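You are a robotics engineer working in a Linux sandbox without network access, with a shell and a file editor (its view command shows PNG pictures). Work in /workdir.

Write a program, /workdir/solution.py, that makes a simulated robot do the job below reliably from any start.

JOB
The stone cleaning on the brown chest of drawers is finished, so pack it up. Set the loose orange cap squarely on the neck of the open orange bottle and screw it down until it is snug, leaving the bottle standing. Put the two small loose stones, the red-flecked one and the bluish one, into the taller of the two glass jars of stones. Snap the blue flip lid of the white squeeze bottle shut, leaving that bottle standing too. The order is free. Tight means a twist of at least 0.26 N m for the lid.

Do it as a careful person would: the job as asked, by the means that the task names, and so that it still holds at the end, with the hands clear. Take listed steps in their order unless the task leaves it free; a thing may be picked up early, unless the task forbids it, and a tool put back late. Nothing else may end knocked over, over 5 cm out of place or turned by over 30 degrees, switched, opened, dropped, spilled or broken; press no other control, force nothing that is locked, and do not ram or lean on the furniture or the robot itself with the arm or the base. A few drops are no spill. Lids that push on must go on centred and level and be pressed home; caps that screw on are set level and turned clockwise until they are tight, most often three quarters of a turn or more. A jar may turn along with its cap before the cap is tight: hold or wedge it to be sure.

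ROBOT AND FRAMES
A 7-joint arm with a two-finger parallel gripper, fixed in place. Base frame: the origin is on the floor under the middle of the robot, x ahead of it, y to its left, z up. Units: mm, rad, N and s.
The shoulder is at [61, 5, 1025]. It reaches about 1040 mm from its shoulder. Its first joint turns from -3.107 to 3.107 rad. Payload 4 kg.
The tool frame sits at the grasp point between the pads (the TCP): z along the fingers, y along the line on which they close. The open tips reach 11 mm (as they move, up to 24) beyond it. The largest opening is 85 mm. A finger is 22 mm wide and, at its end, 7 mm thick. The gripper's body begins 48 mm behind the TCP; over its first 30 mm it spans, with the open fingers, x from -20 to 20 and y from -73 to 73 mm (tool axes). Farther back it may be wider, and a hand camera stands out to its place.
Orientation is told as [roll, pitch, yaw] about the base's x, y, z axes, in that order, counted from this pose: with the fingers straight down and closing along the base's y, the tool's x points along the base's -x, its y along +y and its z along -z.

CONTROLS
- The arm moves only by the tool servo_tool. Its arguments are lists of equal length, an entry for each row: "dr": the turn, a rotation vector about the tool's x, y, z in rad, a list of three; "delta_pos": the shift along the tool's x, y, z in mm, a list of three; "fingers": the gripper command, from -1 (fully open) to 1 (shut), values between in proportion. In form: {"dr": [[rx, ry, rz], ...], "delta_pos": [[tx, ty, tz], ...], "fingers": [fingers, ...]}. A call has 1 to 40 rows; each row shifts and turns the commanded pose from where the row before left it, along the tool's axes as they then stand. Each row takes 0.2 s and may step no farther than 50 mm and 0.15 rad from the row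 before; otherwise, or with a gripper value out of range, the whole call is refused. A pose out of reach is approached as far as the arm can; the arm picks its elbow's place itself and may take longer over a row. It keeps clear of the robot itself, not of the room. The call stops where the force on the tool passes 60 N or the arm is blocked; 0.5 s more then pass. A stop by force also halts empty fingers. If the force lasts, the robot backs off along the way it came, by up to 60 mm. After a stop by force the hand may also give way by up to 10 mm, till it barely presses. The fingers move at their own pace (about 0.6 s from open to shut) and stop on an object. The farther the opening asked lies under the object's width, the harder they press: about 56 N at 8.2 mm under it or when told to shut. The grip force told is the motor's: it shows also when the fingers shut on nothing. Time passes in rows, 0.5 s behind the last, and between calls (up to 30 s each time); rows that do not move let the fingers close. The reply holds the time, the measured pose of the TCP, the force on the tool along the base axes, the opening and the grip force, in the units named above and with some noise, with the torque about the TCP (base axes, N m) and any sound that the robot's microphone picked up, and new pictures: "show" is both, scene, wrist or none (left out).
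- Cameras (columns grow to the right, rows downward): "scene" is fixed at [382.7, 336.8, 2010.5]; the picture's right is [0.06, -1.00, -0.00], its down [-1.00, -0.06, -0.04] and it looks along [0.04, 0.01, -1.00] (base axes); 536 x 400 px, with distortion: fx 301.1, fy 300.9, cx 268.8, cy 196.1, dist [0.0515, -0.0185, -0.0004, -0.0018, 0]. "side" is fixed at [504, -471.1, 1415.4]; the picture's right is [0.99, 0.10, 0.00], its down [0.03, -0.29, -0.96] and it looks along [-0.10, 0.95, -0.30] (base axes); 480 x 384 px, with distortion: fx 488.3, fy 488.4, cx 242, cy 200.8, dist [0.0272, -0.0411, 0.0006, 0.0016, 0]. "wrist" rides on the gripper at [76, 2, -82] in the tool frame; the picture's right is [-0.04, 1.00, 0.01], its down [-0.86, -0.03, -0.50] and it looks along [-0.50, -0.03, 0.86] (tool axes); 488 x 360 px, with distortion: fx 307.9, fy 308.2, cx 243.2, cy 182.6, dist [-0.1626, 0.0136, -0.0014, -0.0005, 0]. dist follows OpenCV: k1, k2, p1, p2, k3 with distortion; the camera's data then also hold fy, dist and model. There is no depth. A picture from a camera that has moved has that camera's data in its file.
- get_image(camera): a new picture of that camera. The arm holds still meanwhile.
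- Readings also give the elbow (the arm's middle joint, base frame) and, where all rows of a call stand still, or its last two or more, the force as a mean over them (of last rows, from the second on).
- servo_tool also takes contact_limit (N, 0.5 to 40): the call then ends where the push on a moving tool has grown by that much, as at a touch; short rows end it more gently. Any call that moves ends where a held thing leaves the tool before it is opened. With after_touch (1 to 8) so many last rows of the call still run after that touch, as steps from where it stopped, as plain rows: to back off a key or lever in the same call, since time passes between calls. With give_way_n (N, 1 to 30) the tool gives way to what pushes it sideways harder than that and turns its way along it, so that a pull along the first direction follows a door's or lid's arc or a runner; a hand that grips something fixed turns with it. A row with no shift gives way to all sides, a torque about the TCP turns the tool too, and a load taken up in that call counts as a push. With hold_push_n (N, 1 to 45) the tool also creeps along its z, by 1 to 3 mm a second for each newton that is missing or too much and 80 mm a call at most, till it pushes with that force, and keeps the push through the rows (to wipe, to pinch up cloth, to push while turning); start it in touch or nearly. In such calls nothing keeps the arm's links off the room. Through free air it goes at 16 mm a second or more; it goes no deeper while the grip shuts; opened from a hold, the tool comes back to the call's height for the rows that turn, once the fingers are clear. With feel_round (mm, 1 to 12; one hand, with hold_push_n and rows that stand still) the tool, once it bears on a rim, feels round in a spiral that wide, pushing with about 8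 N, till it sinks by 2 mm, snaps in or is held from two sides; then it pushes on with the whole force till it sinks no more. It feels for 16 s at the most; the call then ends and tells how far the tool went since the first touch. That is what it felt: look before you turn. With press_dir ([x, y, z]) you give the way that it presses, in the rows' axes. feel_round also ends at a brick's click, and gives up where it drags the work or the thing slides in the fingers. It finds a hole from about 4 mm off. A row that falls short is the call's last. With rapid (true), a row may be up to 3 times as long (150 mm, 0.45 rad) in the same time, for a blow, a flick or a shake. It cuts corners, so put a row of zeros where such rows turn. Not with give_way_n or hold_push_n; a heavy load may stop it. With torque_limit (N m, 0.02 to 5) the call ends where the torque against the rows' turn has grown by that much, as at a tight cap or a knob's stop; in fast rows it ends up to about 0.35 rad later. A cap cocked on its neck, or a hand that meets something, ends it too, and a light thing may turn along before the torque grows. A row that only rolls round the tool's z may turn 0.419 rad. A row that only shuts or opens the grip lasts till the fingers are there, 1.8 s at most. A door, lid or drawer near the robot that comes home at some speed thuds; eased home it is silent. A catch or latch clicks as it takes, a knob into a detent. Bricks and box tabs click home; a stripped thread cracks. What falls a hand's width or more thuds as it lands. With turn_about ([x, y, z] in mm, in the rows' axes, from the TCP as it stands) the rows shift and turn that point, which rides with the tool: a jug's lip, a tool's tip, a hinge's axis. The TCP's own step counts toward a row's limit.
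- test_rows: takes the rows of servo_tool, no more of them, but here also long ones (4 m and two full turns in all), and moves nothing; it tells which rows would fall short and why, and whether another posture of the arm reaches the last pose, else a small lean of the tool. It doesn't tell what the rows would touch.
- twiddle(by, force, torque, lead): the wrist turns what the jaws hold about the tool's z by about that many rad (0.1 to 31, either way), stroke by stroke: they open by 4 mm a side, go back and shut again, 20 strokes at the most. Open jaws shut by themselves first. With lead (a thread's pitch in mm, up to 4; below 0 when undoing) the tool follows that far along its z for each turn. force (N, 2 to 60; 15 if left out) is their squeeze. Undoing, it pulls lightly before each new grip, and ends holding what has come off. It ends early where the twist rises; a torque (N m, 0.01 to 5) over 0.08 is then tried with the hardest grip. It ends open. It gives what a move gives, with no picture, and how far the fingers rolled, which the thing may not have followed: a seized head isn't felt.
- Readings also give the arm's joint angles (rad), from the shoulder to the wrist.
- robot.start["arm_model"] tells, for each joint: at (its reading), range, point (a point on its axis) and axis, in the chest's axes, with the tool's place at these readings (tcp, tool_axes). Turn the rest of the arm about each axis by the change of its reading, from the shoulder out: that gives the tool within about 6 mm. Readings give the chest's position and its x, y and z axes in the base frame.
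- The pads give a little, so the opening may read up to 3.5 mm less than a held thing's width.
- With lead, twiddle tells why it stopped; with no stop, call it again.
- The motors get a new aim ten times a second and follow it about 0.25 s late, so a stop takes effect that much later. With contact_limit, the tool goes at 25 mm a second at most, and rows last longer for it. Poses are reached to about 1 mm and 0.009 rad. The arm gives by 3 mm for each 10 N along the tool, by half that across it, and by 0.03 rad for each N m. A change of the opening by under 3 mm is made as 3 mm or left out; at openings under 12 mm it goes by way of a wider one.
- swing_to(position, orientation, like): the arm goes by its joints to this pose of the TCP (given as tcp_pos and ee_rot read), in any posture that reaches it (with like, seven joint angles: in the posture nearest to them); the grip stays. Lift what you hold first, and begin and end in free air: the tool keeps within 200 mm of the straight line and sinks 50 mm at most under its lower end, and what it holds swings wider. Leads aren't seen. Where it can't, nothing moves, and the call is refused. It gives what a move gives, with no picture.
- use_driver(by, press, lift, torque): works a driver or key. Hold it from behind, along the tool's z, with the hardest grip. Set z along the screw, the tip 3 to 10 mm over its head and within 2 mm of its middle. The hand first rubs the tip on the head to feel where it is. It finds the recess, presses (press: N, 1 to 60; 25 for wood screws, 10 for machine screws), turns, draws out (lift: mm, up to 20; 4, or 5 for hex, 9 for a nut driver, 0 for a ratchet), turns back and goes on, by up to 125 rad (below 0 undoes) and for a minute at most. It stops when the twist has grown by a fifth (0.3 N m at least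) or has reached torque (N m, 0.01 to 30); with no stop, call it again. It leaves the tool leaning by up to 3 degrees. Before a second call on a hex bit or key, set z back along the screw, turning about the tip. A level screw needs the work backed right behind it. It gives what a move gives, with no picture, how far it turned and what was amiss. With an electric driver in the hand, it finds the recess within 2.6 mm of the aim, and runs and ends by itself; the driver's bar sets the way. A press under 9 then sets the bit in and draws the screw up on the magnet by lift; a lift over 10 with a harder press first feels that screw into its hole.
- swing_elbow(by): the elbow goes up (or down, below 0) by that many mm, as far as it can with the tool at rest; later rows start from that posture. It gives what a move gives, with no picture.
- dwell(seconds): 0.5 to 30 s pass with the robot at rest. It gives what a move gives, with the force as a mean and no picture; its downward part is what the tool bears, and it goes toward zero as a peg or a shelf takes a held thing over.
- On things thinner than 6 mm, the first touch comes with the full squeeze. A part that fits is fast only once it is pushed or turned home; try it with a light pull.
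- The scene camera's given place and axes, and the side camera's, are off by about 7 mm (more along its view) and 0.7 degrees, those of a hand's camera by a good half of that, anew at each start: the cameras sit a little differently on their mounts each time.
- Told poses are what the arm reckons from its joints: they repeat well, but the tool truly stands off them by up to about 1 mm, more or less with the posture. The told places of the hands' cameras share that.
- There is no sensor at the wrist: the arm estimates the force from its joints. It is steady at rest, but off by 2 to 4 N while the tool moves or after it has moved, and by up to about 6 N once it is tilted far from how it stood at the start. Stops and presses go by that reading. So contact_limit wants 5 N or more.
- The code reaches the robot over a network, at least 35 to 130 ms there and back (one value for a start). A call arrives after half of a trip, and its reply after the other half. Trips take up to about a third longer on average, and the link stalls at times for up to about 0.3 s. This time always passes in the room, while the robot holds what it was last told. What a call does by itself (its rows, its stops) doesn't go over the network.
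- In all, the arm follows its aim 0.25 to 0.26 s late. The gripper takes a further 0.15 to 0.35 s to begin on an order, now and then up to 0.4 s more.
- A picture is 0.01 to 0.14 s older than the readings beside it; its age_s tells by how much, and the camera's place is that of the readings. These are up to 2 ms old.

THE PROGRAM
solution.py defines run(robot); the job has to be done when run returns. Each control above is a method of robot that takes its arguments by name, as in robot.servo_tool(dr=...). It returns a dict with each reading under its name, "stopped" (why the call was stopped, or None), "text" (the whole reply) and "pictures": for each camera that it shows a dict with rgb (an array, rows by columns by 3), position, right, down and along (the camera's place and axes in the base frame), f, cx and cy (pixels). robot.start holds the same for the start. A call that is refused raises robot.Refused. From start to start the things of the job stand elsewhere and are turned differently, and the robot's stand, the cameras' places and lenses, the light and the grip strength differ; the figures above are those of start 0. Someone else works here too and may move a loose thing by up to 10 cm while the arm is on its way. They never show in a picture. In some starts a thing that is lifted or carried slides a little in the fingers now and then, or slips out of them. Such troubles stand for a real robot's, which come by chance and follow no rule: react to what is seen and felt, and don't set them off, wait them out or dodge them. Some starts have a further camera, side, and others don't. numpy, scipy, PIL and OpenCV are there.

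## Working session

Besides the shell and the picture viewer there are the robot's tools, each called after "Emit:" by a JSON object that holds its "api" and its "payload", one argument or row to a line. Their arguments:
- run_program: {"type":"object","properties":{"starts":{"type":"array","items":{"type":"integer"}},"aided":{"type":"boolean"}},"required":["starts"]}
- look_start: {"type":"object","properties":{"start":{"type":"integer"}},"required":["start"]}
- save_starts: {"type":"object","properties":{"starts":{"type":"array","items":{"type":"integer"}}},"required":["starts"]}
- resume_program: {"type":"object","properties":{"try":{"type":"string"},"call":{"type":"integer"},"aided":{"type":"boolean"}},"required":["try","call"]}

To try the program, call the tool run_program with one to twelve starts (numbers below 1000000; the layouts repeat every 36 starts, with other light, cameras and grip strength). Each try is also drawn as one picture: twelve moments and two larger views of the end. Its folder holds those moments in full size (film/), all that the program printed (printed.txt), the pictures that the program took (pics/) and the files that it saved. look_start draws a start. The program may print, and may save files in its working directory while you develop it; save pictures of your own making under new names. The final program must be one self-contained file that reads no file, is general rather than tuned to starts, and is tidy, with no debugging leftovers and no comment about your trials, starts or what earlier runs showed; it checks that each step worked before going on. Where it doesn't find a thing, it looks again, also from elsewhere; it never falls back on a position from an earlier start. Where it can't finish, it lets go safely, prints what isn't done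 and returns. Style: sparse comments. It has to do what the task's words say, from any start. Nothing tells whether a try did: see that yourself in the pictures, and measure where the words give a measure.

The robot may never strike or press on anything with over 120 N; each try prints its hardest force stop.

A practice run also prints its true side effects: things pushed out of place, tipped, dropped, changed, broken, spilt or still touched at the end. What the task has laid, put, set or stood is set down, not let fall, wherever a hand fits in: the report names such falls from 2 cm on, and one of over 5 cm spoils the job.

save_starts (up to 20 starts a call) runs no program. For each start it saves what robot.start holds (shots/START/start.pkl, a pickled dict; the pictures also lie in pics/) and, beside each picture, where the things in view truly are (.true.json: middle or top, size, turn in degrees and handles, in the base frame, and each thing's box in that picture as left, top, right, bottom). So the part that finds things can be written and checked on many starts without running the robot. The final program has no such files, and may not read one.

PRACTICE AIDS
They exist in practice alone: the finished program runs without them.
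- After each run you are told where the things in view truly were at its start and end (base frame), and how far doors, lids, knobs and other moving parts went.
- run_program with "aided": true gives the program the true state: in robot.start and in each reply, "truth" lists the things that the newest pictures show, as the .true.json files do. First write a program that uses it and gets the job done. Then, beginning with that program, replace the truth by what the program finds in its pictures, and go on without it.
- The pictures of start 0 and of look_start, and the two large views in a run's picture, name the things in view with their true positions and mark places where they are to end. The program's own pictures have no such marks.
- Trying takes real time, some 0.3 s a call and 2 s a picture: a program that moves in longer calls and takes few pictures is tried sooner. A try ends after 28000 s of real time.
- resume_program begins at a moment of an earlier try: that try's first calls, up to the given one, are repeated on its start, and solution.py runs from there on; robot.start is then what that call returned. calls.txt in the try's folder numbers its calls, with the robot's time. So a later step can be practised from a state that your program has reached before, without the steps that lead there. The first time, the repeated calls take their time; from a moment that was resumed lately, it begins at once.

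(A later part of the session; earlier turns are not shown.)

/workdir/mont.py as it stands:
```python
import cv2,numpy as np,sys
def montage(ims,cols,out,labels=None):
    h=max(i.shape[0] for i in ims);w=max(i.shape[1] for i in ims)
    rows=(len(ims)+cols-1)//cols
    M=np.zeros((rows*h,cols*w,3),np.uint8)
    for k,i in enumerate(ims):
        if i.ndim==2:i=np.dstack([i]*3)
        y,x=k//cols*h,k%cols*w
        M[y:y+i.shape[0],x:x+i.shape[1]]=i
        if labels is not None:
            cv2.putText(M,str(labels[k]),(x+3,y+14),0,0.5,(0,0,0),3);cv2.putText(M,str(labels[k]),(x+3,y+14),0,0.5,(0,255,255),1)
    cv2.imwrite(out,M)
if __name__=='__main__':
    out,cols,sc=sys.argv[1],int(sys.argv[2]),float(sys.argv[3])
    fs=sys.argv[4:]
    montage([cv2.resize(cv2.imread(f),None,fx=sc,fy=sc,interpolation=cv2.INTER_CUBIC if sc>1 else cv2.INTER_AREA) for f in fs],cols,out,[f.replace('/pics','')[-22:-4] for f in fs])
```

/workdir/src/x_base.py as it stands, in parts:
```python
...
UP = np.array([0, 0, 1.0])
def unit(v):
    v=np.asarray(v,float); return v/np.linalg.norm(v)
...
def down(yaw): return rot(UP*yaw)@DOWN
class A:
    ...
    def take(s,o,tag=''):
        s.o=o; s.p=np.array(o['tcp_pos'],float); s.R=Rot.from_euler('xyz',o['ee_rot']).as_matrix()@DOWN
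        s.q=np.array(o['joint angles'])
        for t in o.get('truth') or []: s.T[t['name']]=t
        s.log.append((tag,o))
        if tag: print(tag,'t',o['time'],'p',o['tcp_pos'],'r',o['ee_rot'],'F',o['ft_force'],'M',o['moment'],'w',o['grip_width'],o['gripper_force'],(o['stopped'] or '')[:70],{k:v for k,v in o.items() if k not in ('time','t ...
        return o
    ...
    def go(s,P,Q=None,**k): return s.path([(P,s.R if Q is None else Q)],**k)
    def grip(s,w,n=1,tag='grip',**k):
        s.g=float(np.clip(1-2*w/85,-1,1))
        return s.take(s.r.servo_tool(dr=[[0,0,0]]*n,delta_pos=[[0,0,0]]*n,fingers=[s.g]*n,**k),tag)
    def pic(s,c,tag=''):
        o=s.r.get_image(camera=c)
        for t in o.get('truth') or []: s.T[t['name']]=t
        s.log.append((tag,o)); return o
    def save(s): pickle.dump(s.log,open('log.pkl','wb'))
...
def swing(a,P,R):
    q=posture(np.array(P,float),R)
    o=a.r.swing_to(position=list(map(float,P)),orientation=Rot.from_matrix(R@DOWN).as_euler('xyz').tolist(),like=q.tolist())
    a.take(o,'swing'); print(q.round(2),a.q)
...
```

Emit:
{"api": "run_program", "payload": {
  "starts": [5],
  "aided": true
}}

```text
start 5: the program ran to its end; ended at 43 s after 26 calls; force stops 0; side effects: floor cleaner was pushed out of place; picture: runs/004_start5/film.png
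truly, at the start (base frame, mm): cleaner bottle middle [393.0, 326.0, 879.0], turned -41.0 degrees; jasper stone middle [361.0, 476.0, 771.0], turned -147.0 degrees; tall jar middle [524.0, 361.0, 873.0], turned 167.0 degrees; sodalite stone middle [516.0, 499.0, 770.0], turned 59.0 degrees; cream cleanser flip lid middle [436.0, -46.0, 953.0], turned to 141.0 degrees (shut 0.0, open 150.0); cream cleanser middle [440.0, -12.0, 852.0], turned 174.0 degrees; field stone middle [478.0, 123.0, 858.0], turned 82.0 degrees; field stone middle [476.0, 124.0, 831.0], turned -145.0 degrees; short jar middle [476.0, 125.0, 842.0], turned -166.0 degrees; field stone middle [474.0, 125.0, 805.0], turned 34.0 degrees; baseball glove middle [476.0, -189.0, 837.0], turned 174.0 degrees; lid middle [340.0, 142.0, 772.0], turned 170.0 degrees; field stone middle [476.0, 126.0, 778.0], turned -140.0 degrees
truly, at the end (base frame, mm): cleaner bottle middle [395.0, 326.0, 879.0], turned -90.0 degrees; jasper stone middle [361.0, 476.0, 771.0], turned -147.0 degrees; tall jar middle [524.0, 361.0, 873.0], turned 167.0 degrees; sodalite stone middle [516.0, 499.0, 770.0], turned 59.0 degrees; cream cleanser flip lid middle [436.0, -46.0, 953.0], turned to 141.0 degrees (shut 0.0, open 150.0); lid middle [395.0, 326.0, 990.0], turned -119.0 degrees; field stone middle [526.0, 362.0, 912.0], turned -71.0 degrees; field stone middle [521.0, 358.0, 885.0], turned -36.0 degrees; field stone middle [527.0, 360.0, 858.0], turned -123.0 degrees; field stone middle [519.0, 361.0, 831.0], turned 176.0 degrees; field stone middle [523.0, 360.0, 804.0], turned 163.0 degrees; field stone middle [478.0, 123.0, 858.0], turned 82.0 degrees; field stone middle [525.0, 359.0, 778.0], turned 30.0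 degrees; short jar middle [476.0, 125.0, 842.0], turned -166.0 degrees; field stone middle [476.0, 124.0, 831.0], turned -145.0 degrees; mounted sketch middle [649.0, 258.0, 899.0], turned -87.0 degrees
truly, parts that move: cream cleanser flip lid turns from 0 (shut) to 150 (open) degrees: 141 at the start, 141 to 141 on the way, 141 at the end; corner chest top drawer slides from 0 (shut) to 287 (open) mm: 0 at the start, 0 to 0 on the way, 0 at the end
id {'centre': [393.0, 326.0, 991.0], 'yaw': -6.0, 'tilt': 0, 'foot_top_z': [979.0, 1002.0]}
   T cleaner bottle {'centre': [393.0, 325.0, 879.0], 'yaw': -41.0, 'tilt': 0, 'foot_top_z': [760.0, 998.0]}
turn t 34.8 p [393.4, 325.6, 1006.3] r [0.008, 0.004, 2.723] F [-6.4, -3.5, 20.9] M [-0.33, -0.11, 0.02] w 37.5 39.4  {}
   T lid {'centre': [393.0, 326.0, 990.0], 'yaw': -29.0, 'tilt': 0, 'foot_top_z': [979.0, 1002.0]}
   T cleaner bottle {'centre': [393.0, 326.0, 879.0], 'yaw': -41.0, 'tilt': 0, 'foot_top_z': [760.0, 998.0]}
turn t 36.3 p [393.2, 325.8, 1006.0] r [0.009, 0.002, 2.318] F [-5.1, -3.3, 19.2] M [-0.09, -0.01, -0.03] w 37.5 39.6  {}
   T lid {'centre': [393.0, 326.0, 990.0], 'yaw': -52.0, 'tilt': 0, 'foot_top_z': [979.0, 1002.0]}
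   T cleaner bottle {'centre': [393.0, 326.0, 879.0], 'yaw': -41.0, 'tilt': 0, 'foot_top_z': [760.0, 998.0]}
turn t 38.0 p [394.2, 326.7, 1005.7] r [0.003, 0.0, 1.927] F [-1.3, -1.7, 19.2] M [0.01, 0.36, 0.22] w 37.5 39.8  {}
   T lid {'centre': [394.0, 326.0, 990.0], 'yaw': -74.0, 'tilt': 0, 'foot_top_z': [978.0, 1002.0]}
   T cleaner bottle {'centre': [394.0, 326.0, 879.0], 'yaw': -44.0, 'tilt': 0, 'foot_top_z': [760.0, 998.0]}
turn t 39.4 p [395.2, 326.1, 1005.6] r [0.002, -0.002, 1.523] F [-0.7, -3.1, 17.5] M [0.16, 0.09, 0.23] w 37.5 39.6  {}
   T lid {'centre': [395.0, 326.0, 990.0], 'yaw': -97.0, 'tilt': 0, 'foot_top_z': [978.0, 1001.0]}
   T cleaner bottle {'centre': [395.0, 326.0, 879.0], 'yaw': -67.0, 'tilt': 0, 'foot_top_z': [760.0, 998.0]}
turn t 40.7 p [395.7, 325.7, 1005.5] r [0.002, -0.003, 1.126] F [-1.4, -1.4, 22.6] M [-0.13, 0.01, 0.26] w 37.5 39.7  {}
   T lid {'centre': [395.0, 326.0, 990.0], 'yaw': -119.0, 'tilt': 0, 'foot_top_z': [978.0, 1001.0]}
   T cleaner bottle {'centre': [395.0, 326.0, 879.0], 'yaw': -89.0, 'tilt': 0, 'foot_top_z': [760.0, 998.0]}
grip t 42.3 p [395.8, 325.6, 1005.5] r [0.002, -0.003, 1.124] F [-1.5, -0.6, 0.3] M [-0.04, -0.3, -0.03] w 60.5 0.0  {}
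   T lid {'centre': [395.0, 326.0, 990.0], 'yaw': -119.0, 'tilt': 0, 'foot_top_z': [978.0, 1001.0]}
   T cleaner bottle {'centre': [395.0, 326.0, 879.0], 'yaw': -90.0, 'tilt': 0, 'foot_top_z': [760.0, 998.0]}
mv t 43.2 p [393.0, 326.4, 1064.2] r [-0.002, 0.004, 1.115] F [-1.3, -0.1, -0.3] M [0.06, -0.18, -0.03] w 60.5 0.2  {}
   T lid {'centre': [395.0, 326.0, 990.0], 'yaw': -119.0, 'tilt': 0, 'foot_top_z': [978.0, 1001.0]}
   T cleaner bottle {'centre': [395.0, 326.0, 879.0], 'yaw': -90.0, 'tilt': 0, 'foot_top_z': [760.0, 998.0]}
```

```bash
cd /workdir; d=$(ls -d runs/* | tail -1); cut -c1-260 $d/printed.txt | sed "s/'//g; s/foot_top_z/ft/; s/centre: //; s/\.0\b//g"| tail -n +7; python3 mont.py v/a.png 4 0.8 $(ls $d/pics/*.png | grep -v /000_ | (head -5)) $(ls $d/pics/*.png | tail -3)
```

```text
grip t 10.5 p [340, 141.6, 787.8] r [0.003, -0.002, -0.071] F [0, -1.1, -1] M [0.09, 0.02, 0.05] w 37.5 40.1  {}
   T lid {[340, 142, 772], yaw: 171, tilt: 0, ft: [760, 784]}
mv t 12.7 p [339.3, 143.9, 1090.7] r [-0.002, -0.005, -0.071] F [-1.5, -1.4, -1] M [0.22, -0.37, 0.06] w 37.5 39.4  {}
mv t 14.9 p [393.8, 325.6, 1089.8] r [0.002, 0, 0.431] F [-1.2, -2, -1.2] M [0.27, -0.35, 0.07] w 37.5 39.3  {}
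mv t 17 p [393.6, 326.2, 1036.2] r [0.002, 0, 0.431] F [-0.8, -1, -0.5] M [0.12, -0.29, 0.11] w 37.5 40.2  {}
   T lid {[393, 326, 1020], yaw: -161, tilt: 0, ft: [1008, 1031]}
   T cleaner bottle {[393, 326, 879], yaw: -41, tilt: 0, ft: [760, 998]}
mv t 21.1 p [393.5, 325.3, 1008.6] r [0, 0.002, 0.429] F [-1.3, -2.6, -0.6] M [0.33, -0.22, 0.17] w 37.5 39.7 stopped in row 18: the force on the tool changed by as much as was ask {}
   T lid {[393, 326, 993], yaw: -161, tilt: 0, ft: [981, 1004]}
   T cleaner bottle {[393, 325, 879], yaw: -41, tilt: 0, ft: [760, 998]}
turn t 22.5 p [393.7, 325.3, 1008.4] r [-0.001, -0.002, 0.036] F [-3.5, -5.8, 19.5] M [0.21, 0.06, -0.1] w 37.5 39.8  {}
   T lid {[393, 326, 993], yaw: 177, tilt: 0, ft: [981, 1004]}
   T cleaner bottle {[393, 325, 879], yaw: -41, tilt: 0, ft: [760, 998]}
turn t 23.9 p [393.7, 325.6, 1008.2] r [-0.005, -0.005, -0.367] F [-3.6, -4.3, 19.6] M [-0.01, 0.02, 0.06] w 37.5 39.8  {}
   T lid {[393, 326, 992], yaw: 154, tilt: 0, ft: [981, 1004]}
   T cleaner bottle {[393, 326, 879], yaw: -41, tilt: 0, ft: [760, 998]}
turn t 25.3 p [393.2, 325.4, 1008] r [0.002, -0.005, -0.764] F [-3.7, -5.4, 18.7] M [0.1, -0.1, 0] w 37.5 39.8  {}
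   T lid {[393, 326, 992], yaw: 131, tilt: 0, ft: [981, 1004]}
   T cleaner bottle {[393, 325, 879], yaw: -41, tilt: 0, ft: [760, 998]}
turn t 26.6 p [393.5, 325.6, 1007.8] r [0.002, -0.004, -1.162] F [-4.4, -4.5, 20.3] M [-0.06, -0.03, 0.06] w 37.5 39.6  {}
   T lid {[393, 326, 992], yaw: 109, tilt: 0, ft: [980, 1003]}
   T cleaner bottle {[393, 326, 879], yaw: -41, tilt: 0, ft: [760, 998]}
turn t 28 p [393.3, 325.4, 1007.6] r [0.002, -0.004, -1.567] F [-3.1, -5.1, 19.4] M [-0.02, 0.02, 0.03] w 37.5 40  {}
   T lid {[393, 326, 992], yaw: 85, tilt: 0, ft: [980, 1003]}
   T cleaner bottle {[393, 325, 879], yaw: -41, tilt: 0, ft: [760, 998]}
turn t 29.4 p [393.7, 325.6, 1007.4] r [0.004, -0.002, -1.967] F [-4.1, -3.8, 19.6] M [-0.25, -0.03, 0.05] w 37.5 39.7  {}
   T lid {[393, 326, 991], yaw: 63, tilt: 0, ft: [980, 1003]}
   T cleaner bottle {[393, 326, 879], yaw: -41, tilt: 0, ft: [760, 998]}
turn t 30.8 p [393.6, 325.7, 1007.2] r [0.009, 0, -2.367] F [-3.5, -4.1, 21.1] M [-0.32, 0.04, 0.02] w 37.5 39.6  {}
   T lid {[393, 326, 991], yaw: 40, tilt: 0, ft: [980, 1003]}
   T cleaner bottle {[393, 326, 879], yaw: -41, tilt: 0, ft: [760, 998]}
turn t 32.1 p [393.9, 325.7, 1007] r [0.011, 0, -2.763] F [-4.2, -3.3, 19.1] M [-0.46, -0.16, 0.01] w 37.5 39.6  {}
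   T lid {[394, 326, 991], yaw: 17, tilt: 0, ft: [979, 1003]}
   T cleaner bottle {[393, 326, 879], yaw: -41, tilt: 0, ft: [760, 998]}
turn t 33.5 p [393.4, 325.5, 1006.6] r [0.012, 0.004, 3.121] F [-3.3, -2.7, 19.9] M [-0.41, 0.19, 0] w 37.5 39.8  {}
   T lid {[393, 326, 991], yaw: -6, tilt: 0, ft: [979, 1002]}
   T cleaner bottle {[393, 325, 879], yaw: -41, tilt: 0, ft: [760, 998]}
turn t 34.8 p [393.4, 325.6, 1006.3] r [0.008, 0.004, 2.723] F [-6.4, -3.5, 20.9] M [-0.33, -0.11, 0.02] w 37.5 39.4  {}
   T lid {[393, 326, 990], yaw: -29, tilt: 0, ft: [979, 1002]}
   T cleaner bottle {[393, 326, 879], yaw: -41, tilt: 0, ft: [760, 998]}
turn t 36.3 p [393.2, 325.8, 1006] r [0.009, 0.002, 2.318] F [-5.1, -3.3, 19.2] M [-0.09, -0.01, -0.03] w 37.5 39.6  {}
   T lid {[393, 326, 990], yaw: -52, tilt: 0, ft: [979, 1002]}
   T cleaner bottle {[393, 326, 879], yaw: -41, tilt: 0, ft: [760, 998]}
turn t 38 p [394.2, 326.7, 1005.7] r [0.003, 0, 1.927] F [-1.3, -1.7, 19.2] M [0.01, 0.36, 0.22] w 37.5 39.8  {}
   T lid {[394, 326, 990], yaw: -74, tilt: 0, ft: [978, 1002]}
   T cleaner bottle {[394, 326, 879], yaw: -44, tilt: 0, ft: [760, 998]}
turn t 39.4 p [395.2, 326.1, 1005.6] r [0.002, -0.002, 1.523] F [-0.7, -3.1, 17.5] M [0.16, 0.09, 0.23] w 37.5 39.6  {}
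   T lid {[395, 326, 990], yaw: -97, tilt: 0, ft: [978, 1001]}
   T cleaner bottle {[395, 326, 879], yaw: -67, tilt: 0, ft: [760, 998]}
turn t 40.7 p [395.7, 325.7, 1005.5] r [0.002, -0.003, 1.126] F [-1.4, -1.4, 22.6] M [-0.13, 0.01, 0.26] w 37.5 39.7  {}
   T lid {[395, 326, 990], yaw: -119, tilt: 0, ft: [978, 1001]}
   T cleaner bottle {[395, 326, 879], yaw: -89, tilt: 0, ft: [760, 998]}
grip t 42.3 p [395.8, 325.6, 1005.5] r [0.002, -0.003, 1.124] F [-1.5, -0.6, 0.3] M [-0.04, -0.3, -0.03] w 60.5 0  {}
   T lid {[395, 326, 990], yaw: -119, tilt: 0, ft: [978, 1001]}
   T cleaner bottle {[395, 326, 879], yaw: -90, tilt: 0, ft: [760, 998]}
mv t 43.2 p [393, 326.4, 1064.2] r [-0.002, 0.004, 1.115] F [-1.3, -0.1, -0.3] M [0.06, -0.18, -0.03] w 60.5 0.2  {}
   T lid {[395, 326, 990], yaw: -119, tilt: 0, ft: [978, 1001]}
   T cleaner bottle {[395, 326, 879], yaw: -90, tilt: 0, ft: [760, 998]}
```

View /workdir/v/a.png

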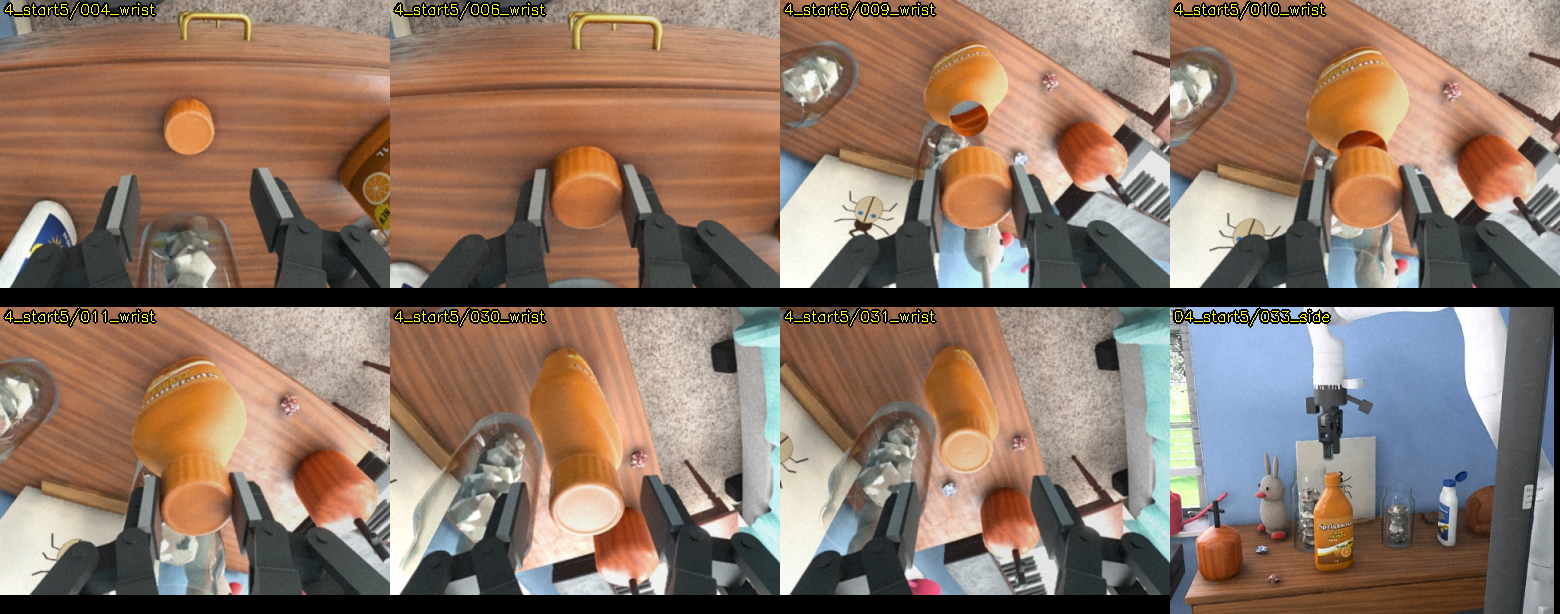

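```bash
cd /workdir; cat > show.sh <<'E'
d=$(ls -d runs/* | tail -${1:-1} | head -1); cut -c1-300 $d/out.txt | sed "s/'//g; s/foot_top_z/ft/; s/centre: //; s/\.0\b//g; s/, / /g; s/ {}//"
E
cat >> src/x_base.py <<'E'
import builtins
_f=open('out.txt','w')
def print(*a,**k): builtins.print(*a,file=_f,flush=True,**k)
E
cat > src/e4.py <<'E'
def run(robot):
    a=A(robot)
    T=dict(a.T); z0=T['tall jar']['foot_top_z'][0]; zs=z0+330
    L=T['cream cleanser flip lid']; H=np.array(L['pivot']); out=unit(np.cross(L['axis'],UP)); print(L,out)
    def st(): 
        b=a.T['cream cleanser']; print('    lid',a.T['cream cleanser flip lid']['now'],b['centre'],b['tilt'],b['yaw'])
    R=down(np.arctan2(out[1],out[0])-np.pi/2)
    def at(u,h): return H+out*(u+7)+UP*(h+24)
    P=at(45,-10)
    swing(a,[P[0],P[1],zs],R); a.grip(0)
    a.go(P,R,step=20,show='wrist'); st()
    for u,h in [(35,-10),(27,0),(18,10),(8,18),(-2,22),(-10,22),(-18,22),(-25,22),(-28,14)]:
        a.go(at(u,h),R,step=3,show='wrist'); st()
    a.go(at(-28,0),R,step=1,contact_limit=6,show='wrist'); st()
    for i in range(8):
        o=a.take(robot.servo_tool(dr=[[0,0,0]]*2,delta_pos=[[0,0,1]]*2,fingers=[1]*2,show='wrist'),'push'); st()
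        if o['ft_force'][2]>40:break
    a.go(a.p+[0,0,70],show='wrist'); a.pic('side'); st()
    a.save()
E
cat src/x_base.py src/e4.py > solution.py
```

```text
(no output)
```

Emit:
{"api": "run_program", "payload": {
  "starts": [5],
  "aided": true
}}

```text
start 5: the program ran to its end; ended at 35 s after 23 calls; force stops 0; side effects: none; picture: runs/005_start5/film.png
truly, at the start (base frame, mm): cleaner bottle middle [393.0, 326.0, 879.0], turned -41.0 degrees; jasper stone middle [361.0, 476.0, 771.0], turned -147.0 degrees; tall jar middle [524.0, 361.0, 873.0], turned 167.0 degrees; sodalite stone middle [516.0, 499.0, 770.0], turned 59.0 degrees; cream cleanser flip lid middle [436.0, -46.0, 953.0], turned to 141.0 degrees (shut 0.0, open 150.0); cream cleanser middle [440.0, -12.0, 852.0], turned 174.0 degrees; field stone middle [478.0, 123.0, 858.0], turned 82.0 degrees; field stone middle [476.0, 124.0, 831.0], turned -145.0 degrees; short jar middle [476.0, 125.0, 842.0], turned -166.0 degrees; field stone middle [474.0, 125.0, 805.0], turned 34.0 degrees; baseball glove middle [476.0, -189.0, 837.0], turned 174.0 degrees; lid middle [340.0, 142.0, 772.0], turned 170.0 degrees; field stone middle [476.0, 126.0, 778.0], turned -140.0 degrees
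truly, at the end (base frame, mm): cleaner bottle middle [393.0, 326.0, 879.0], turned -41.0 degrees; jasper stone middle [361.0, 476.0, 771.0], turned -147.0 degrees; tall jar middle [524.0, 361.0, 873.0], turned 167.0 degrees; sodalite stone middle [516.0, 499.0, 770.0], turned 59.0 degrees; cream cleanser flip lid middle [440.0, -11.0, 948.0], turned to -0.0 degrees (shut 0.0, open 150.0); cream cleanser middle [440.0, -12.0, 852.0], turned 174.0 degrees; field stone middle [478.0, 123.0, 858.0], turned 82.0 degrees; field stone middle [476.0, 124.0, 831.0], turned -145.0 degrees; short jar middle [476.0, 125.0, 842.0], turned -166.0 degrees; field stone middle [474.0, 125.0, 805.0], turned 34.0 degrees; baseball glove middle [476.0, -189.0, 837.0], turned 174.0 degrees; field stone middle [476.0, 126.0, 778.0], turned -140.0 degrees; model car middle [592.0, -28.0, 772.0], turned 174.0 degrees; lid middle [340.0, 142.0, 772.0], turned 170.0 degrees; mounted sketch middle [649.0, 258.0, 899.0], turned -87.0 degrees; field stone middle [526.0, 362.0, 912.0], turned -71.0 degrees
truly, parts that move: cream cleanser flip lid turns from 0 (shut) to 150 (open) degrees: 141 at the start, -0 to 142.5 on the way, -0 at the end; corner chest top drawer slides from 0 (shut) to 287 (open) mm: 0 at the start, 0 to 0 on the way, 0 at the end
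```

```bash
cd /workdir; d=$(ls -d runs/* | tail -1); sh show.sh; python3 mont.py v/a.png 4 0.8 $(ls $d/pics/*.png | grep -v /000_ | sed -n '1p;3p;5p;7p;9p;11p') $(ls $d/pics/*.png | tail -2)
```

```text
{name: cream cleanser flip lid [436 -46 953] handles: [[435 -58 968]] moves: turns axis: [0.99 -0.1 0] pivot: [438 -29 944] now: 141 shut_open: [0 150]} [-0.10049871 -0.99493719  0.        ]
swing t 8 p [432.9 -81.1 1089.5] r [0.001 0 3.042] F [-0.3 -1.1 -0.3] M [0.08 -0.02 0.03] w 85.3 0 
[-0.21  0.17  0.    1.53 -0.    1.44  0.11] [-0.161  0.166  0.068  1.536 -0.009  1.442  0.127]
grip t 10.2 p [433 -80.8 1089.7] r [0.001 0 3.042] F [-0.3 -1 -0.3] M [0.08 -0.01 0.01] w 0 32 
mv t 12.1 p [432.8 -80.6 957.6] r [0.001 -0.002 3.042] F [-1.3 -1.9 -0.8] M [0.16 -0.2 0.16] w 0 31.6 
    lid 141 [440 -12 852] 0 174
mv t 13.5 p [433.8 -70.5 958.7] r [0.001 0 3.042] F [-1.1 -2.9 -0.6] M [0.3 -0.36 -0.01] w 0 31.6 
    lid 142.5 [440 -10 852] 1 174
mv t 15 p [435 -63.2 968.6] r [0.001 0.002 3.042] F [-1.2 -1.7 -2.1] M [0.16 -0.36 -0.02] w 0 31.9 
    lid 107.7 [440 -12 852] 0 174
mv t 16.6 p [435.5 -53.5 978.7] r [-0.003 0.002 3.039] F [-0.7 -1.3 -1] M [0.15 -0.29 -0.09] w 0 32.7 
    lid 96 [440 -12 852] 0 174
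mv t 18.1 p [436.1 -44.4 985.1] r [-0.003 0 3.039] F [-0.5 -0.6 -1.2] M [0.07 -0.18 -0.11] w 0 31.6 
    lid 78.8 [440 -12 852] 0 174
mv t 19.5 p [437.2 -34.1 990.6] r [0.005 0 3.039] F [-1 -0.1 -0.7] M [0.02 -0.2 0.03] w 0 32 
    lid 61.2 [440 -12 852] 0 174
mv t 20.6 p [438.6 -25.9 989.8] r [-0.003 0.001 3.045] F [-0.9 -1.4 -0.7] M [0.2 -0.23 0.1] w 0 31.6 
    lid 47.9 [440 -12 852] 0 174
mv t 21.8 p [439.4 -18 989.6] r [-0.004 0 3.037] F [-1.4 -1.7 -0.9] M [0.24 -0.33 -0.01] w 0 31.9 
    lid 36.1 [440 -12 852] 0 174
mv t 22.9 p [438.9 -11 990.2] r [0.005 -0.001 3.044] F [-1.3 -2.3 -0.9] M [0.42 -0.41 0] w 0 32.1 
    lid 29.4 [440 -12 852] 0 174
mv t 24.1 p [440.3 -9 982.3] r [-0.004 0 3.035] F [-1.2 -2.4 -0.2] M [0.37 -0.27 0.08] w 0 32.3 
    lid 12.6 [440 -12 852] 0 174
mv t 26.3 p [440.7 -7.7 978.4] r [-0.002 -0.002 3.039] F [-1.6 -2.6 1] M [0.35 -0.32 -0.03] w 0 32 stopped in row 8: the force on the tool changed by as much as was aske
    lid 5.7 [440 -12 852] 0 174
push t 27.2 p [440.6 -7.6 978.2] r [-0.002 0 3.039] F [-2.1 -2.3 3.4] M [0.33 -0.32 -0.04] w 0 32.2 
    lid 5.4 [440 -12 852] 0 174
push t 28.2 p [440.8 -7.7 977.8] r [-0.001 0.002 3.039] F [-3 -2.4 7.7] M [0.35 -0.32 -0.02] w 0 31.7 
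    lid 4.8 [440 -12 852] 0 174
push t 29.1 p [440.8 -7.7 977.6] r [-0.003 0.002 3.041] F [-3.5 -1.1 11.8] M [0.41 -0.28 -0.02] w 0 30 
    lid 4.4 [440 -12 852] 0 174
push t 30.1 p [440.9 -7.6 977.4] r [-0.001 0.004 3.041] F [-4.6 -1.6 15.5] M [0.38 -0.23 -0.07] w 0 30 
    lid 3.9 [440 -12 852] 0 174
push t 31 p [440.7 -7 976] r [-0.003 0.004 3.041] F [-4 -0.6 15.1] M [0.41 -0.21 -0.02] w 0 29.8  {heard: click}
    lid 0.2 [440 -12 852] 0 174
push t 32 p [440.7 -6.9 975.9] r [-0.003 0.004 3.041] F [-5.4 -0.9 19.8] M [0.38 -0.2 -0.02] w 0 29.5 
    lid -0 [440 -12 852] 0 174
push t 32.9 p [440.9 -6.9 975.9] r [-0.003 0.005 3.041] F [-6.1 -1.1 23.9] M [0.4 -0.15 -0.03] w 0 30.1 
    lid -0 [440 -12 852] 0 174
push t 33.9 p [441.4 -7.3 975.7] r [-0.003 0.005 3.041] F [-6.8 -1 27.7] M [0.4 -0.1 -0.02] w 0 30.4 
    lid -0 [440 -12 852] 0 174
mv t 34.8 p [441.2 -8.3 1032.2] r [-0.002 0 3.038] F [-2 -1.8 -0.9] M [0.24 -0.38 -0.08] w 0 31.4 
    lid -0 [440 -12 852] 0 174
```

View /workdir/v/a.png

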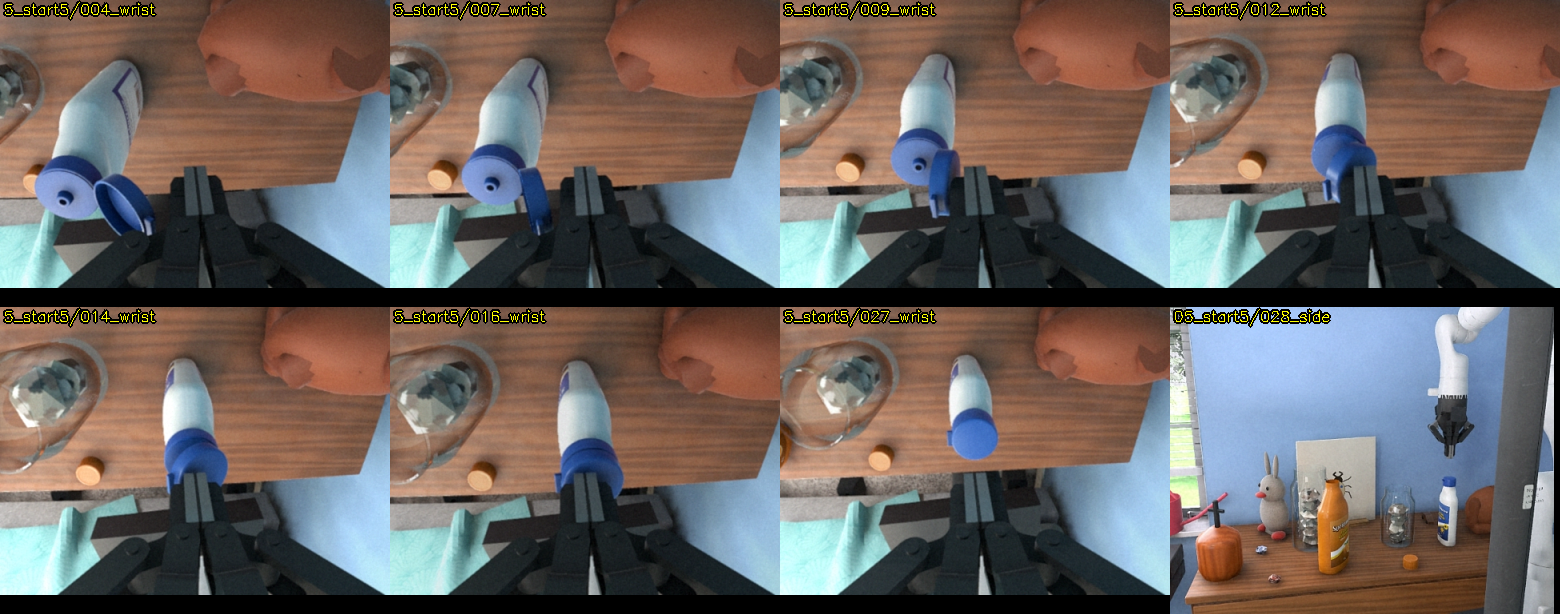

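```bash
cd /workdir; cat > src/10_geom.py <<'E'
"""Cap the orange bottle, put the two loose stones into the tall jar and snap the flip lid shut."""
import itertools

import cv2
import numpy as np
from scipy import ndimage, optimize
from scipy.spatial.transform import Rotation

UP = np.array([0.0, 0.0, 1.0])
DOWN = np.diag([-1.0, 1.0, -1.0])
OPEN = 85.0


class Trouble(Exception):
    """A step did not work; it may be tried again."""


# ---------------------------------------------------------------- geometry

def norm(v):
    return np.linalg.norm(v, axis=-1)


def unit(v):
    v = np.asarray(v, float)
    return v / np.maximum(norm(v), 1e-9)[..., None]


def rot(vector):
    return cv2.Rodrigues(np.asarray(vector, float))[0]


def rotvec(matrix):
    return Rotation.from_matrix(matrix).as_rotvec()


def wrap(angle):
    return (angle + np.pi) % (2 * np.pi) - np.pi


def heading(angle):
    return np.stack([np.cos(angle), np.sin(angle), np.zeros_like(angle)], -1)


def bearing(v):
    return np.arctan2(v[1], v[0])


def around(count):
    return np.arange(count) * 2 * np.pi / count


def at_height(point, z):
    return np.array([point[0], point[1], z], float)


def tool_axes(yaw, pitch=0.0, roll=0.0):
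    """Fingers down, the hand camera towards `yaw`; a positive pitch swings the tips that way."""
    return rot(UP * (yaw + np.pi)) @ DOWN @ rot([0, pitch, 0]) @ rot([roll, 0, 0])


def tip_reach(width):
    """How far the finger tips lie beyond the TCP at this opening."""
    return np.sqrt(57.5 ** 2 - (width / 2 - 5.7) ** 2) - 33.2


def finger_boxes(width):
    tip, y = tip_reach(width), width / 2
    boxes = [((-11, 11), (y, y + 7.5), (tip - 38, tip)),
             ((-19.5, 19.5), (y, y + 16), (tip - 58, tip - 38)),
             ((-14, 14), (y, y + 32), (tip - 66, tip - 44)),
             ((-19.5, 19.5), (0.3 * y, y + 14), (-75, tip - 56)),
             ((-14, 14), (y, 46 + 0.66 * y), (-75, tip - 58)),
             ((-19.5, 19.5), (0, 63 + 0.25 * y), (-95, -60))]
    return boxes + [(xs, (-ys[1], -ys[0]), zs) for xs, ys, zs in boxes]


def box_points(box, step):
    axes = [np.linspace(lo, hi, int(np.ceil((hi - lo) / step)) + 1) for lo, hi in box]
    grid = np.stack(np.meshgrid(*axes, indexing="ij"), -1)
    shell = np.ones(grid.shape[:3], bool)
    shell[1:-1, 1:-1, 1:-1] = False
    return grid[shell]


def hand_points(width):
    """Points on the surface of the fingers, the hand's fittings and the wrist, in the tool frame."""
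    fittings = [((62, 102), (-23, 23), (-112, -66)), ((40, 62), (-15, 15), (-122, -95)),
                ((-61, -38), (-22, 22), (-120, -70)), ((40, 86), (-46, 46), (-165, -130))]
    tube = [heading(around(14)) * (40 if z > -130 else 48) + UP * z for z in range(-85, -370, -25)]
    return np.vstack([box_points(b, 22) for b in finger_boxes(width) + fittings] + tube)


class View:
    """A picture with its camera; the columns of `axes` are right, down and along."""

    def __init__(self, picture, width=None):
        self.rgb = np.ascontiguousarray(picture["rgb"], np.uint8)
        self.told_eye = np.array(picture["position"], float)
        self.told_axes = Rotation.from_matrix(
            np.column_stack([picture["right"], picture["down"], picture["along"]])).as_matrix()
        self.eye, self.axes = self.told_eye, self.told_axes
        self.focal = np.array([picture["f"], picture.get("fy", picture["f"])], float)
        self.centre = np.array([picture["cx"], picture["cy"]], float)
        self.dist = np.array(picture.get("dist", np.zeros(5)), float)
        self.size = np.array(self.rgb.shape[1::-1])
        self.width = width
        self.usable = np.ones(self.rgb.shape[:2], bool)

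    def correct(self, mount):
        self.eye = self.told_eye + self.told_axes @ mount[:3]
        self.axes = self.told_axes @ rot(mount[3:])

    def distort(self, x, y):
        k1, k2, p1, p2, k3 = self.dist
        r2 = np.minimum(x * x + y * y, 3.0)
        gain = 1 + r2 * (k1 + r2 * (k2 + r2 * k3))
        return (x * gain + 2 * p1 * x * y + p2 * (r2 + 2 * x * x),
                y * gain + 2 * p2 * x * y + p1 * (r2 + 2 * y * y))

    def project(self, points):
        local = (np.asarray(points) - self.eye) @ self.axes
        depth = np.maximum(local[..., 2], 1e-3)
        x, y = local[..., 0] / depth, local[..., 1] / depth
        pixels = np.stack(self.distort(x, y), -1) * self.focal + self.centre
        return np.where((x * x + y * y < 1.9)[..., None], pixels, -1e3)

    def rays(self, pixels):
        """Directions of these pixels in the camera's own axes."""
        seen = (np.asarray(pixels, float) - self.centre) / self.focal
        flat = seen.copy()
        for _ in range(25):
            flat = np.clip(flat + seen - np.stack(self.distort(flat[..., 0], flat[..., 1]), -1), -2, 2)
        return unit(np.concatenate([flat, np.ones_like(flat[..., :1])], -1))

    def on_level(self, pixels, z):
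        rays = self.rays(pixels) @ self.axes.T
        return self.eye + rays * ((z - self.eye[2]) / np.minimum(rays[..., 2:], -1e-3))

    def sample(self, image, points):
        """The image's values where these points show; 0 outside of it."""
        pixels = self.project(points).astype(np.float32)
        grid = pixels.reshape(-1, pixels.shape[-2] if pixels.ndim > 1 else 1, 2)
        values = cv2.remap(np.asarray(image, np.float32), grid, None, cv2.INTER_LINEAR)
        return values.reshape(pixels.shape[:-1] + image.shape[2:])

    def sees(self, points):
        return self.sample(self.usable, points) > 0.99

    def cover(self, points):
        """Mask of the convex outline of these points."""
        mask = np.zeros(self.rgb.shape[:2], np.uint8)
        pixels = self.project(points)
        pixels = pixels[pixels[:, 0] > -999]
        if len(pixels):
            cv2.fillConvexPoly(mask, cv2.convexHull(np.round(pixels).astype(np.int32)), 1)
        return mask > 0

    def mask_fingers(self, position, axes):
        for box in finger_boxes(self.width):
            grown = [(lo - 5, hi + 5) for lo, hi in box]
            self.usable &= ~self.cover(position + box_points(grown, 10) @ axes.T)


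E
cat > src/20_arm.py <<'E'
# ---------------------------------------------------------------- the arm

class Arm:
    """Readings, the commanded pose, and a simple elbow-up model of the joints."""

    def __init__(self, robot):
        self.robot = robot
        model = robot.start["arm_model"]
        points = np.array(model["point"])
        self.shoulder = at_height(points[0], points[1][2]) + robot.start["chest position"]
        self.upper, self.fore = norm(points[3] - points[1]), norm(points[5] - points[3])
        self.hand = norm(np.array(model["tcp"]) - points[5])
        self.read(robot.start)
        self.aim = self.pose
        self.opening = min(self.width, OPEN)
        camera = View(robot.start["pictures"]["wrist"])
        self.camera_at = (camera.eye - self.position) @ self.axes
        self.camera_axes = self.axes.T @ camera.axes

    def read(self, reply):
        self.reply = reply
        self.position = np.array(reply["tcp_pos"], float)
        self.axes = Rotation.from_euler("xyz", reply["ee_rot"]).as_matrix() @ DOWN
        self.pose = self.position, self.axes
        self.force = np.array(reply.get("mean force", reply["ft_force"]), float)
        self.moment = np.array(reply["moment"], float)
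        self.width = float(reply["grip_width"])
        self.joints = np.array(reply["joint angles"], float)
        self.stopped = reply["stopped"]
        self.fell_short = "out of reach" in reply["text"]
        self.heard = str(reply.get("heard", ""))

    def posture(self, position, axes):
        wrist = position - self.hand * axes[:, 2] - self.shoulder
        a, b = self.upper, self.fore
        span = np.clip(norm(wrist), a - b + 1, a + b - 0.01)
        elbow = np.pi - np.arccos((a * a + b * b - span * span) / (2 * a * b))
        lift = np.arccos(unit(wrist)[2]) - np.arccos((a * a + span * span - b * b) / (2 * a * span))
        m = (rot(UP * bearing(wrist)) @ rot([0, lift + elbow, 0])).T @ axes
        return np.array([bearing(wrist), lift, 0.0, elbow, -np.arctan2(m[1, 2], m[0, 2]),
                         np.arccos(np.clip(m[2, 2], -1, 1)), np.arctan2(m[2, 1], m[2, 0])])

    def pose_of(self, q):
        upper = rot(UP * q[0]) @ rot([0, q[1], 0])
        fore = upper @ rot([0, q[3], 0])
        axes = fore @ rot(-UP * q[4]) @ rot([0, q[5], 0]) @ rot(UP * (np.pi - q[6]))
        return self.shoulder + self.upper * upper[:, 2] + self.fore * fore[:, 2] + self.hand * axes[:, 2], axes

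    def reaches(self, position, axes):
        q = self.posture(position, axes)
        wrist = position - self.hand * axes[:, 2] - self.shoulder
        return bool(norm(wrist[:2]) > 170 and abs(q[0]) < 2.0 and 0.32 < q[3] < 2.35
                    and abs(q[4]) < 2.0 and 0.3 < q[5] < 1.98 and abs(q[6]) < 2.8)

    def eased(self, position, axes):
        """This pose, with the tool leant just as far as it takes to reach it; or None."""
        side = unit(np.cross(position - self.shoulder, UP))
        for lean in np.arange(0, 1.2, 0.04):
            for sign in (1, -1):
                leant = rot(side * lean * sign) @ axes
                if self.reaches(position, leant):
                    return position, leant
        return None

    def move(self, poses, step=40.0, turn=0.14, opening=None, rest=0, **options):
        """Go through these poses in straight legs; tell whether the last one was reached."""
        if opening is not None:
            self.opening = float(np.clip(opening, 0, OPEN))
        shifts, turns = [], []
        position, axes = self.aim
        for target, target_axes in poses:
            swing = rotvec(axes.T @ target_axes)
            count = int(np.ceil(max(norm(target - position) / step, norm(swing) / turn, 1e-6)))
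            for i in range(count):
                shifts.append(((target - position) @ axes @ rot(swing * i / count) / count).tolist())
                turns.append((swing / count).tolist())
            position, axes = target, target_axes
        shifts += [[0.0] * 3] * rest
        turns += [[0.0] * 3] * rest
        for i in range(0, len(shifts), 40):
            fingers = [1 - 2 * self.opening / OPEN] * len(shifts[i:i + 40])
            self.read(self.robot.servo_tool(dr=turns[i:i + 40], delta_pos=shifts[i:i + 40],
                                            fingers=fingers, **options))
            if self.stopped or self.fell_short:
                self.aim = self.pose
                return False
        self.aim = position, axes
        return True

    def shift(self, offset, **options):
        return self.move([(self.aim[0] + offset, self.aim[1])], **options)

    def grip(self, opening, rest=1):
        self.move([], opening=opening, rest=rest)

    def swing(self, position, axes):
        self.read(self.robot.swing_to(position=position.tolist(), like=self.posture(position, axes).tolist(),
                                      orientation=Rotation.from_matrix(axes @ DOWN).as_euler("xyz").tolist()))
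        self.aim = self.pose

    def camera_pose(self, eye, target, yaw):
        """The tool's pose that has the camera at `eye` see `target` clear of the fingers."""
        along = unit(target - eye)
        right = unit(np.cross(along, heading(yaw)))
        axes = np.column_stack([right, np.cross(along, right), along]) @ rot([-0.12, 0, 0]) @ self.camera_axes.T
        return eye - axes @ self.camera_at, axes


E
cat > t1.py <<'E'
import pickle
exec(open('src/10_geom.py').read()); exec(open('src/20_arm.py').read())
from mont import montage
L=pickle.load(open('runs/002_start0/log.pkl','rb'))
class R: start=L[0][1]
a=Arm(R); ims=[]
print(a.shoulder,a.upper,a.fore,a.hand,a.camera_at)
for t,o in L:
    if 'tcp_pos' in o: a.read(o)
    for c,p in o['pictures'].items():
        v=View(p,a.width); im=v.rgb[...,::-1].copy()
        if c=='side':
            for px in v.project(a.position+hand_points(a.width)@a.axes.T): cv2.circle(im,tuple(np.round(px).astype(int)),0,(0,255,0),-1)
        elif c=='wrist':
            v.mask_fingers(*a.pose); im[~v.usable,2]=160
        else: continue
        ims.append(im)
q=a.posture(*a.pose);print(q,a.joints,a.pose_of(q),a.pose)
montage([ims[i] for i in (2,3,8,10,11,12)],3,'v/a.png')
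for s in range(20):
    R.start=pickle.load(open(f'shots/{s}/start.pkl','rb')); a=Arm(R); print(s,a.camera_at.round(1),a.camera_axes[:,2].round(2),R.start['pictures']['wrist']['dist'][:2],R.start['pictures']['wrist']['f'])
E
python3 t1.py
```

```text
[6.0200e+01 1.0000e-01 1.0248e+03] 420.9457209664923 314.3843984678629 309.502907902333 [ 76.95849854   2.81045159 -82.42579004]
[ 0.28925801  0.15035245  0.          1.03257652  0.00286207  1.95767502
 -0.4277715 ] [ 0.555  0.148  0.353  1.04  -0.054  1.96  -0.365] (array([ 400.1,  100.4, 1250.4]), array([[ 0.99027078, -0.13914342,  0.00170226],
       [-0.13913946, -0.99027022, -0.00225882],
       [ 0.002     ,  0.00199999, -0.999996  ]])) (array([ 400.1,  100.4, 1250.4]), array([[ 0.99027078, -0.13914342,  0.00170226],
       [-0.13913946, -0.99027022, -0.00225882],
       [ 0.002     ,  0.00199999, -0.999996  ]]))
0 [ 77.    2.8 -82.4] [-0.5  -0.03  0.86] [-0.1626  0.0136] 307.9
1 [ 78.8  -5.4 -84.3] [-0.4  -0.03  0.91] [-0.1853  0.03  ] 304.8
2 [ 80.1  -2.  -82.6] [-0.49 -0.04  0.87] [-0.1296  0.0313] 283.7
3 [ 84.2   5.9 -79. ] [-0.37  0.06  0.93] [-0.1691  0.0562] 246.3
4 [ 78.3   5.8 -79.3] [-0.42  0.03  0.91] [-0.1396  0.02  ] 274.0
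5 [ 81.9  -4.9 -79. ] [-0.5   0.01  0.86] [-0.1587  0.0323] 309.4
6 [ 82.6  -0.1 -82.6] [-0.48 -0.01  0.87] [-0.1365  0.0369] 275.7
7 [ 79.9   3.1 -83. ] [-0.44  0.02  0.9 ] [-0.1309  0.0348] 293.2
8 [ 81.1   0.9 -84. ] [-0.4   0.04  0.92] [-0.1251  0.0179] 278.8
9 [ 78.3   4.2 -84.5] [-0.39  0.02  0.92] [-0.1692  0.065 ] 296.2
10 [ 79.3   0.3 -85.2] [-0.46 -0.03  0.89] [-0.1654  0.0302] 305.4
11 [ 81.4   2.3 -78.8] [-0.48 -0.03  0.88] [-0.1371  0.0319] 282.0
12 [ 85.6  -3.5 -83.6] [-0.49  0.01  0.87] [-0.2     0.0571] 277.5
13 [ 80.7   1.3 -81.9] [-0.49  0.    0.87] [-0.1907  0.0323] 323.7
14 [ 79.9  -0.1 -82.9] [-0.38  0.01  0.93] [-0.1632  0.0377] 284.8
15 [ 84.5   0.5 -81. ] [-0.46 -0.06  0.88] [-0.1686  0.0292] 306.8
16 [ 82.7   3.  -79.2] [-0.39  0.06  0.92] [-0.1318  0.0557] 234.3
17 [ 81.    3.8 -85.6] [-0.38 -0.04  0.92] [-0.1873  0.0471] 285.4
18 [ 80.9   1.4 -83.9] [-0.49 -0.02  0.87] [-0.1379  0.043 ] 306.9
19 [ 78.8   5.1 -81. ] [-0.41  0.02  0.91] [-0.2     0.0433] 293.9
```

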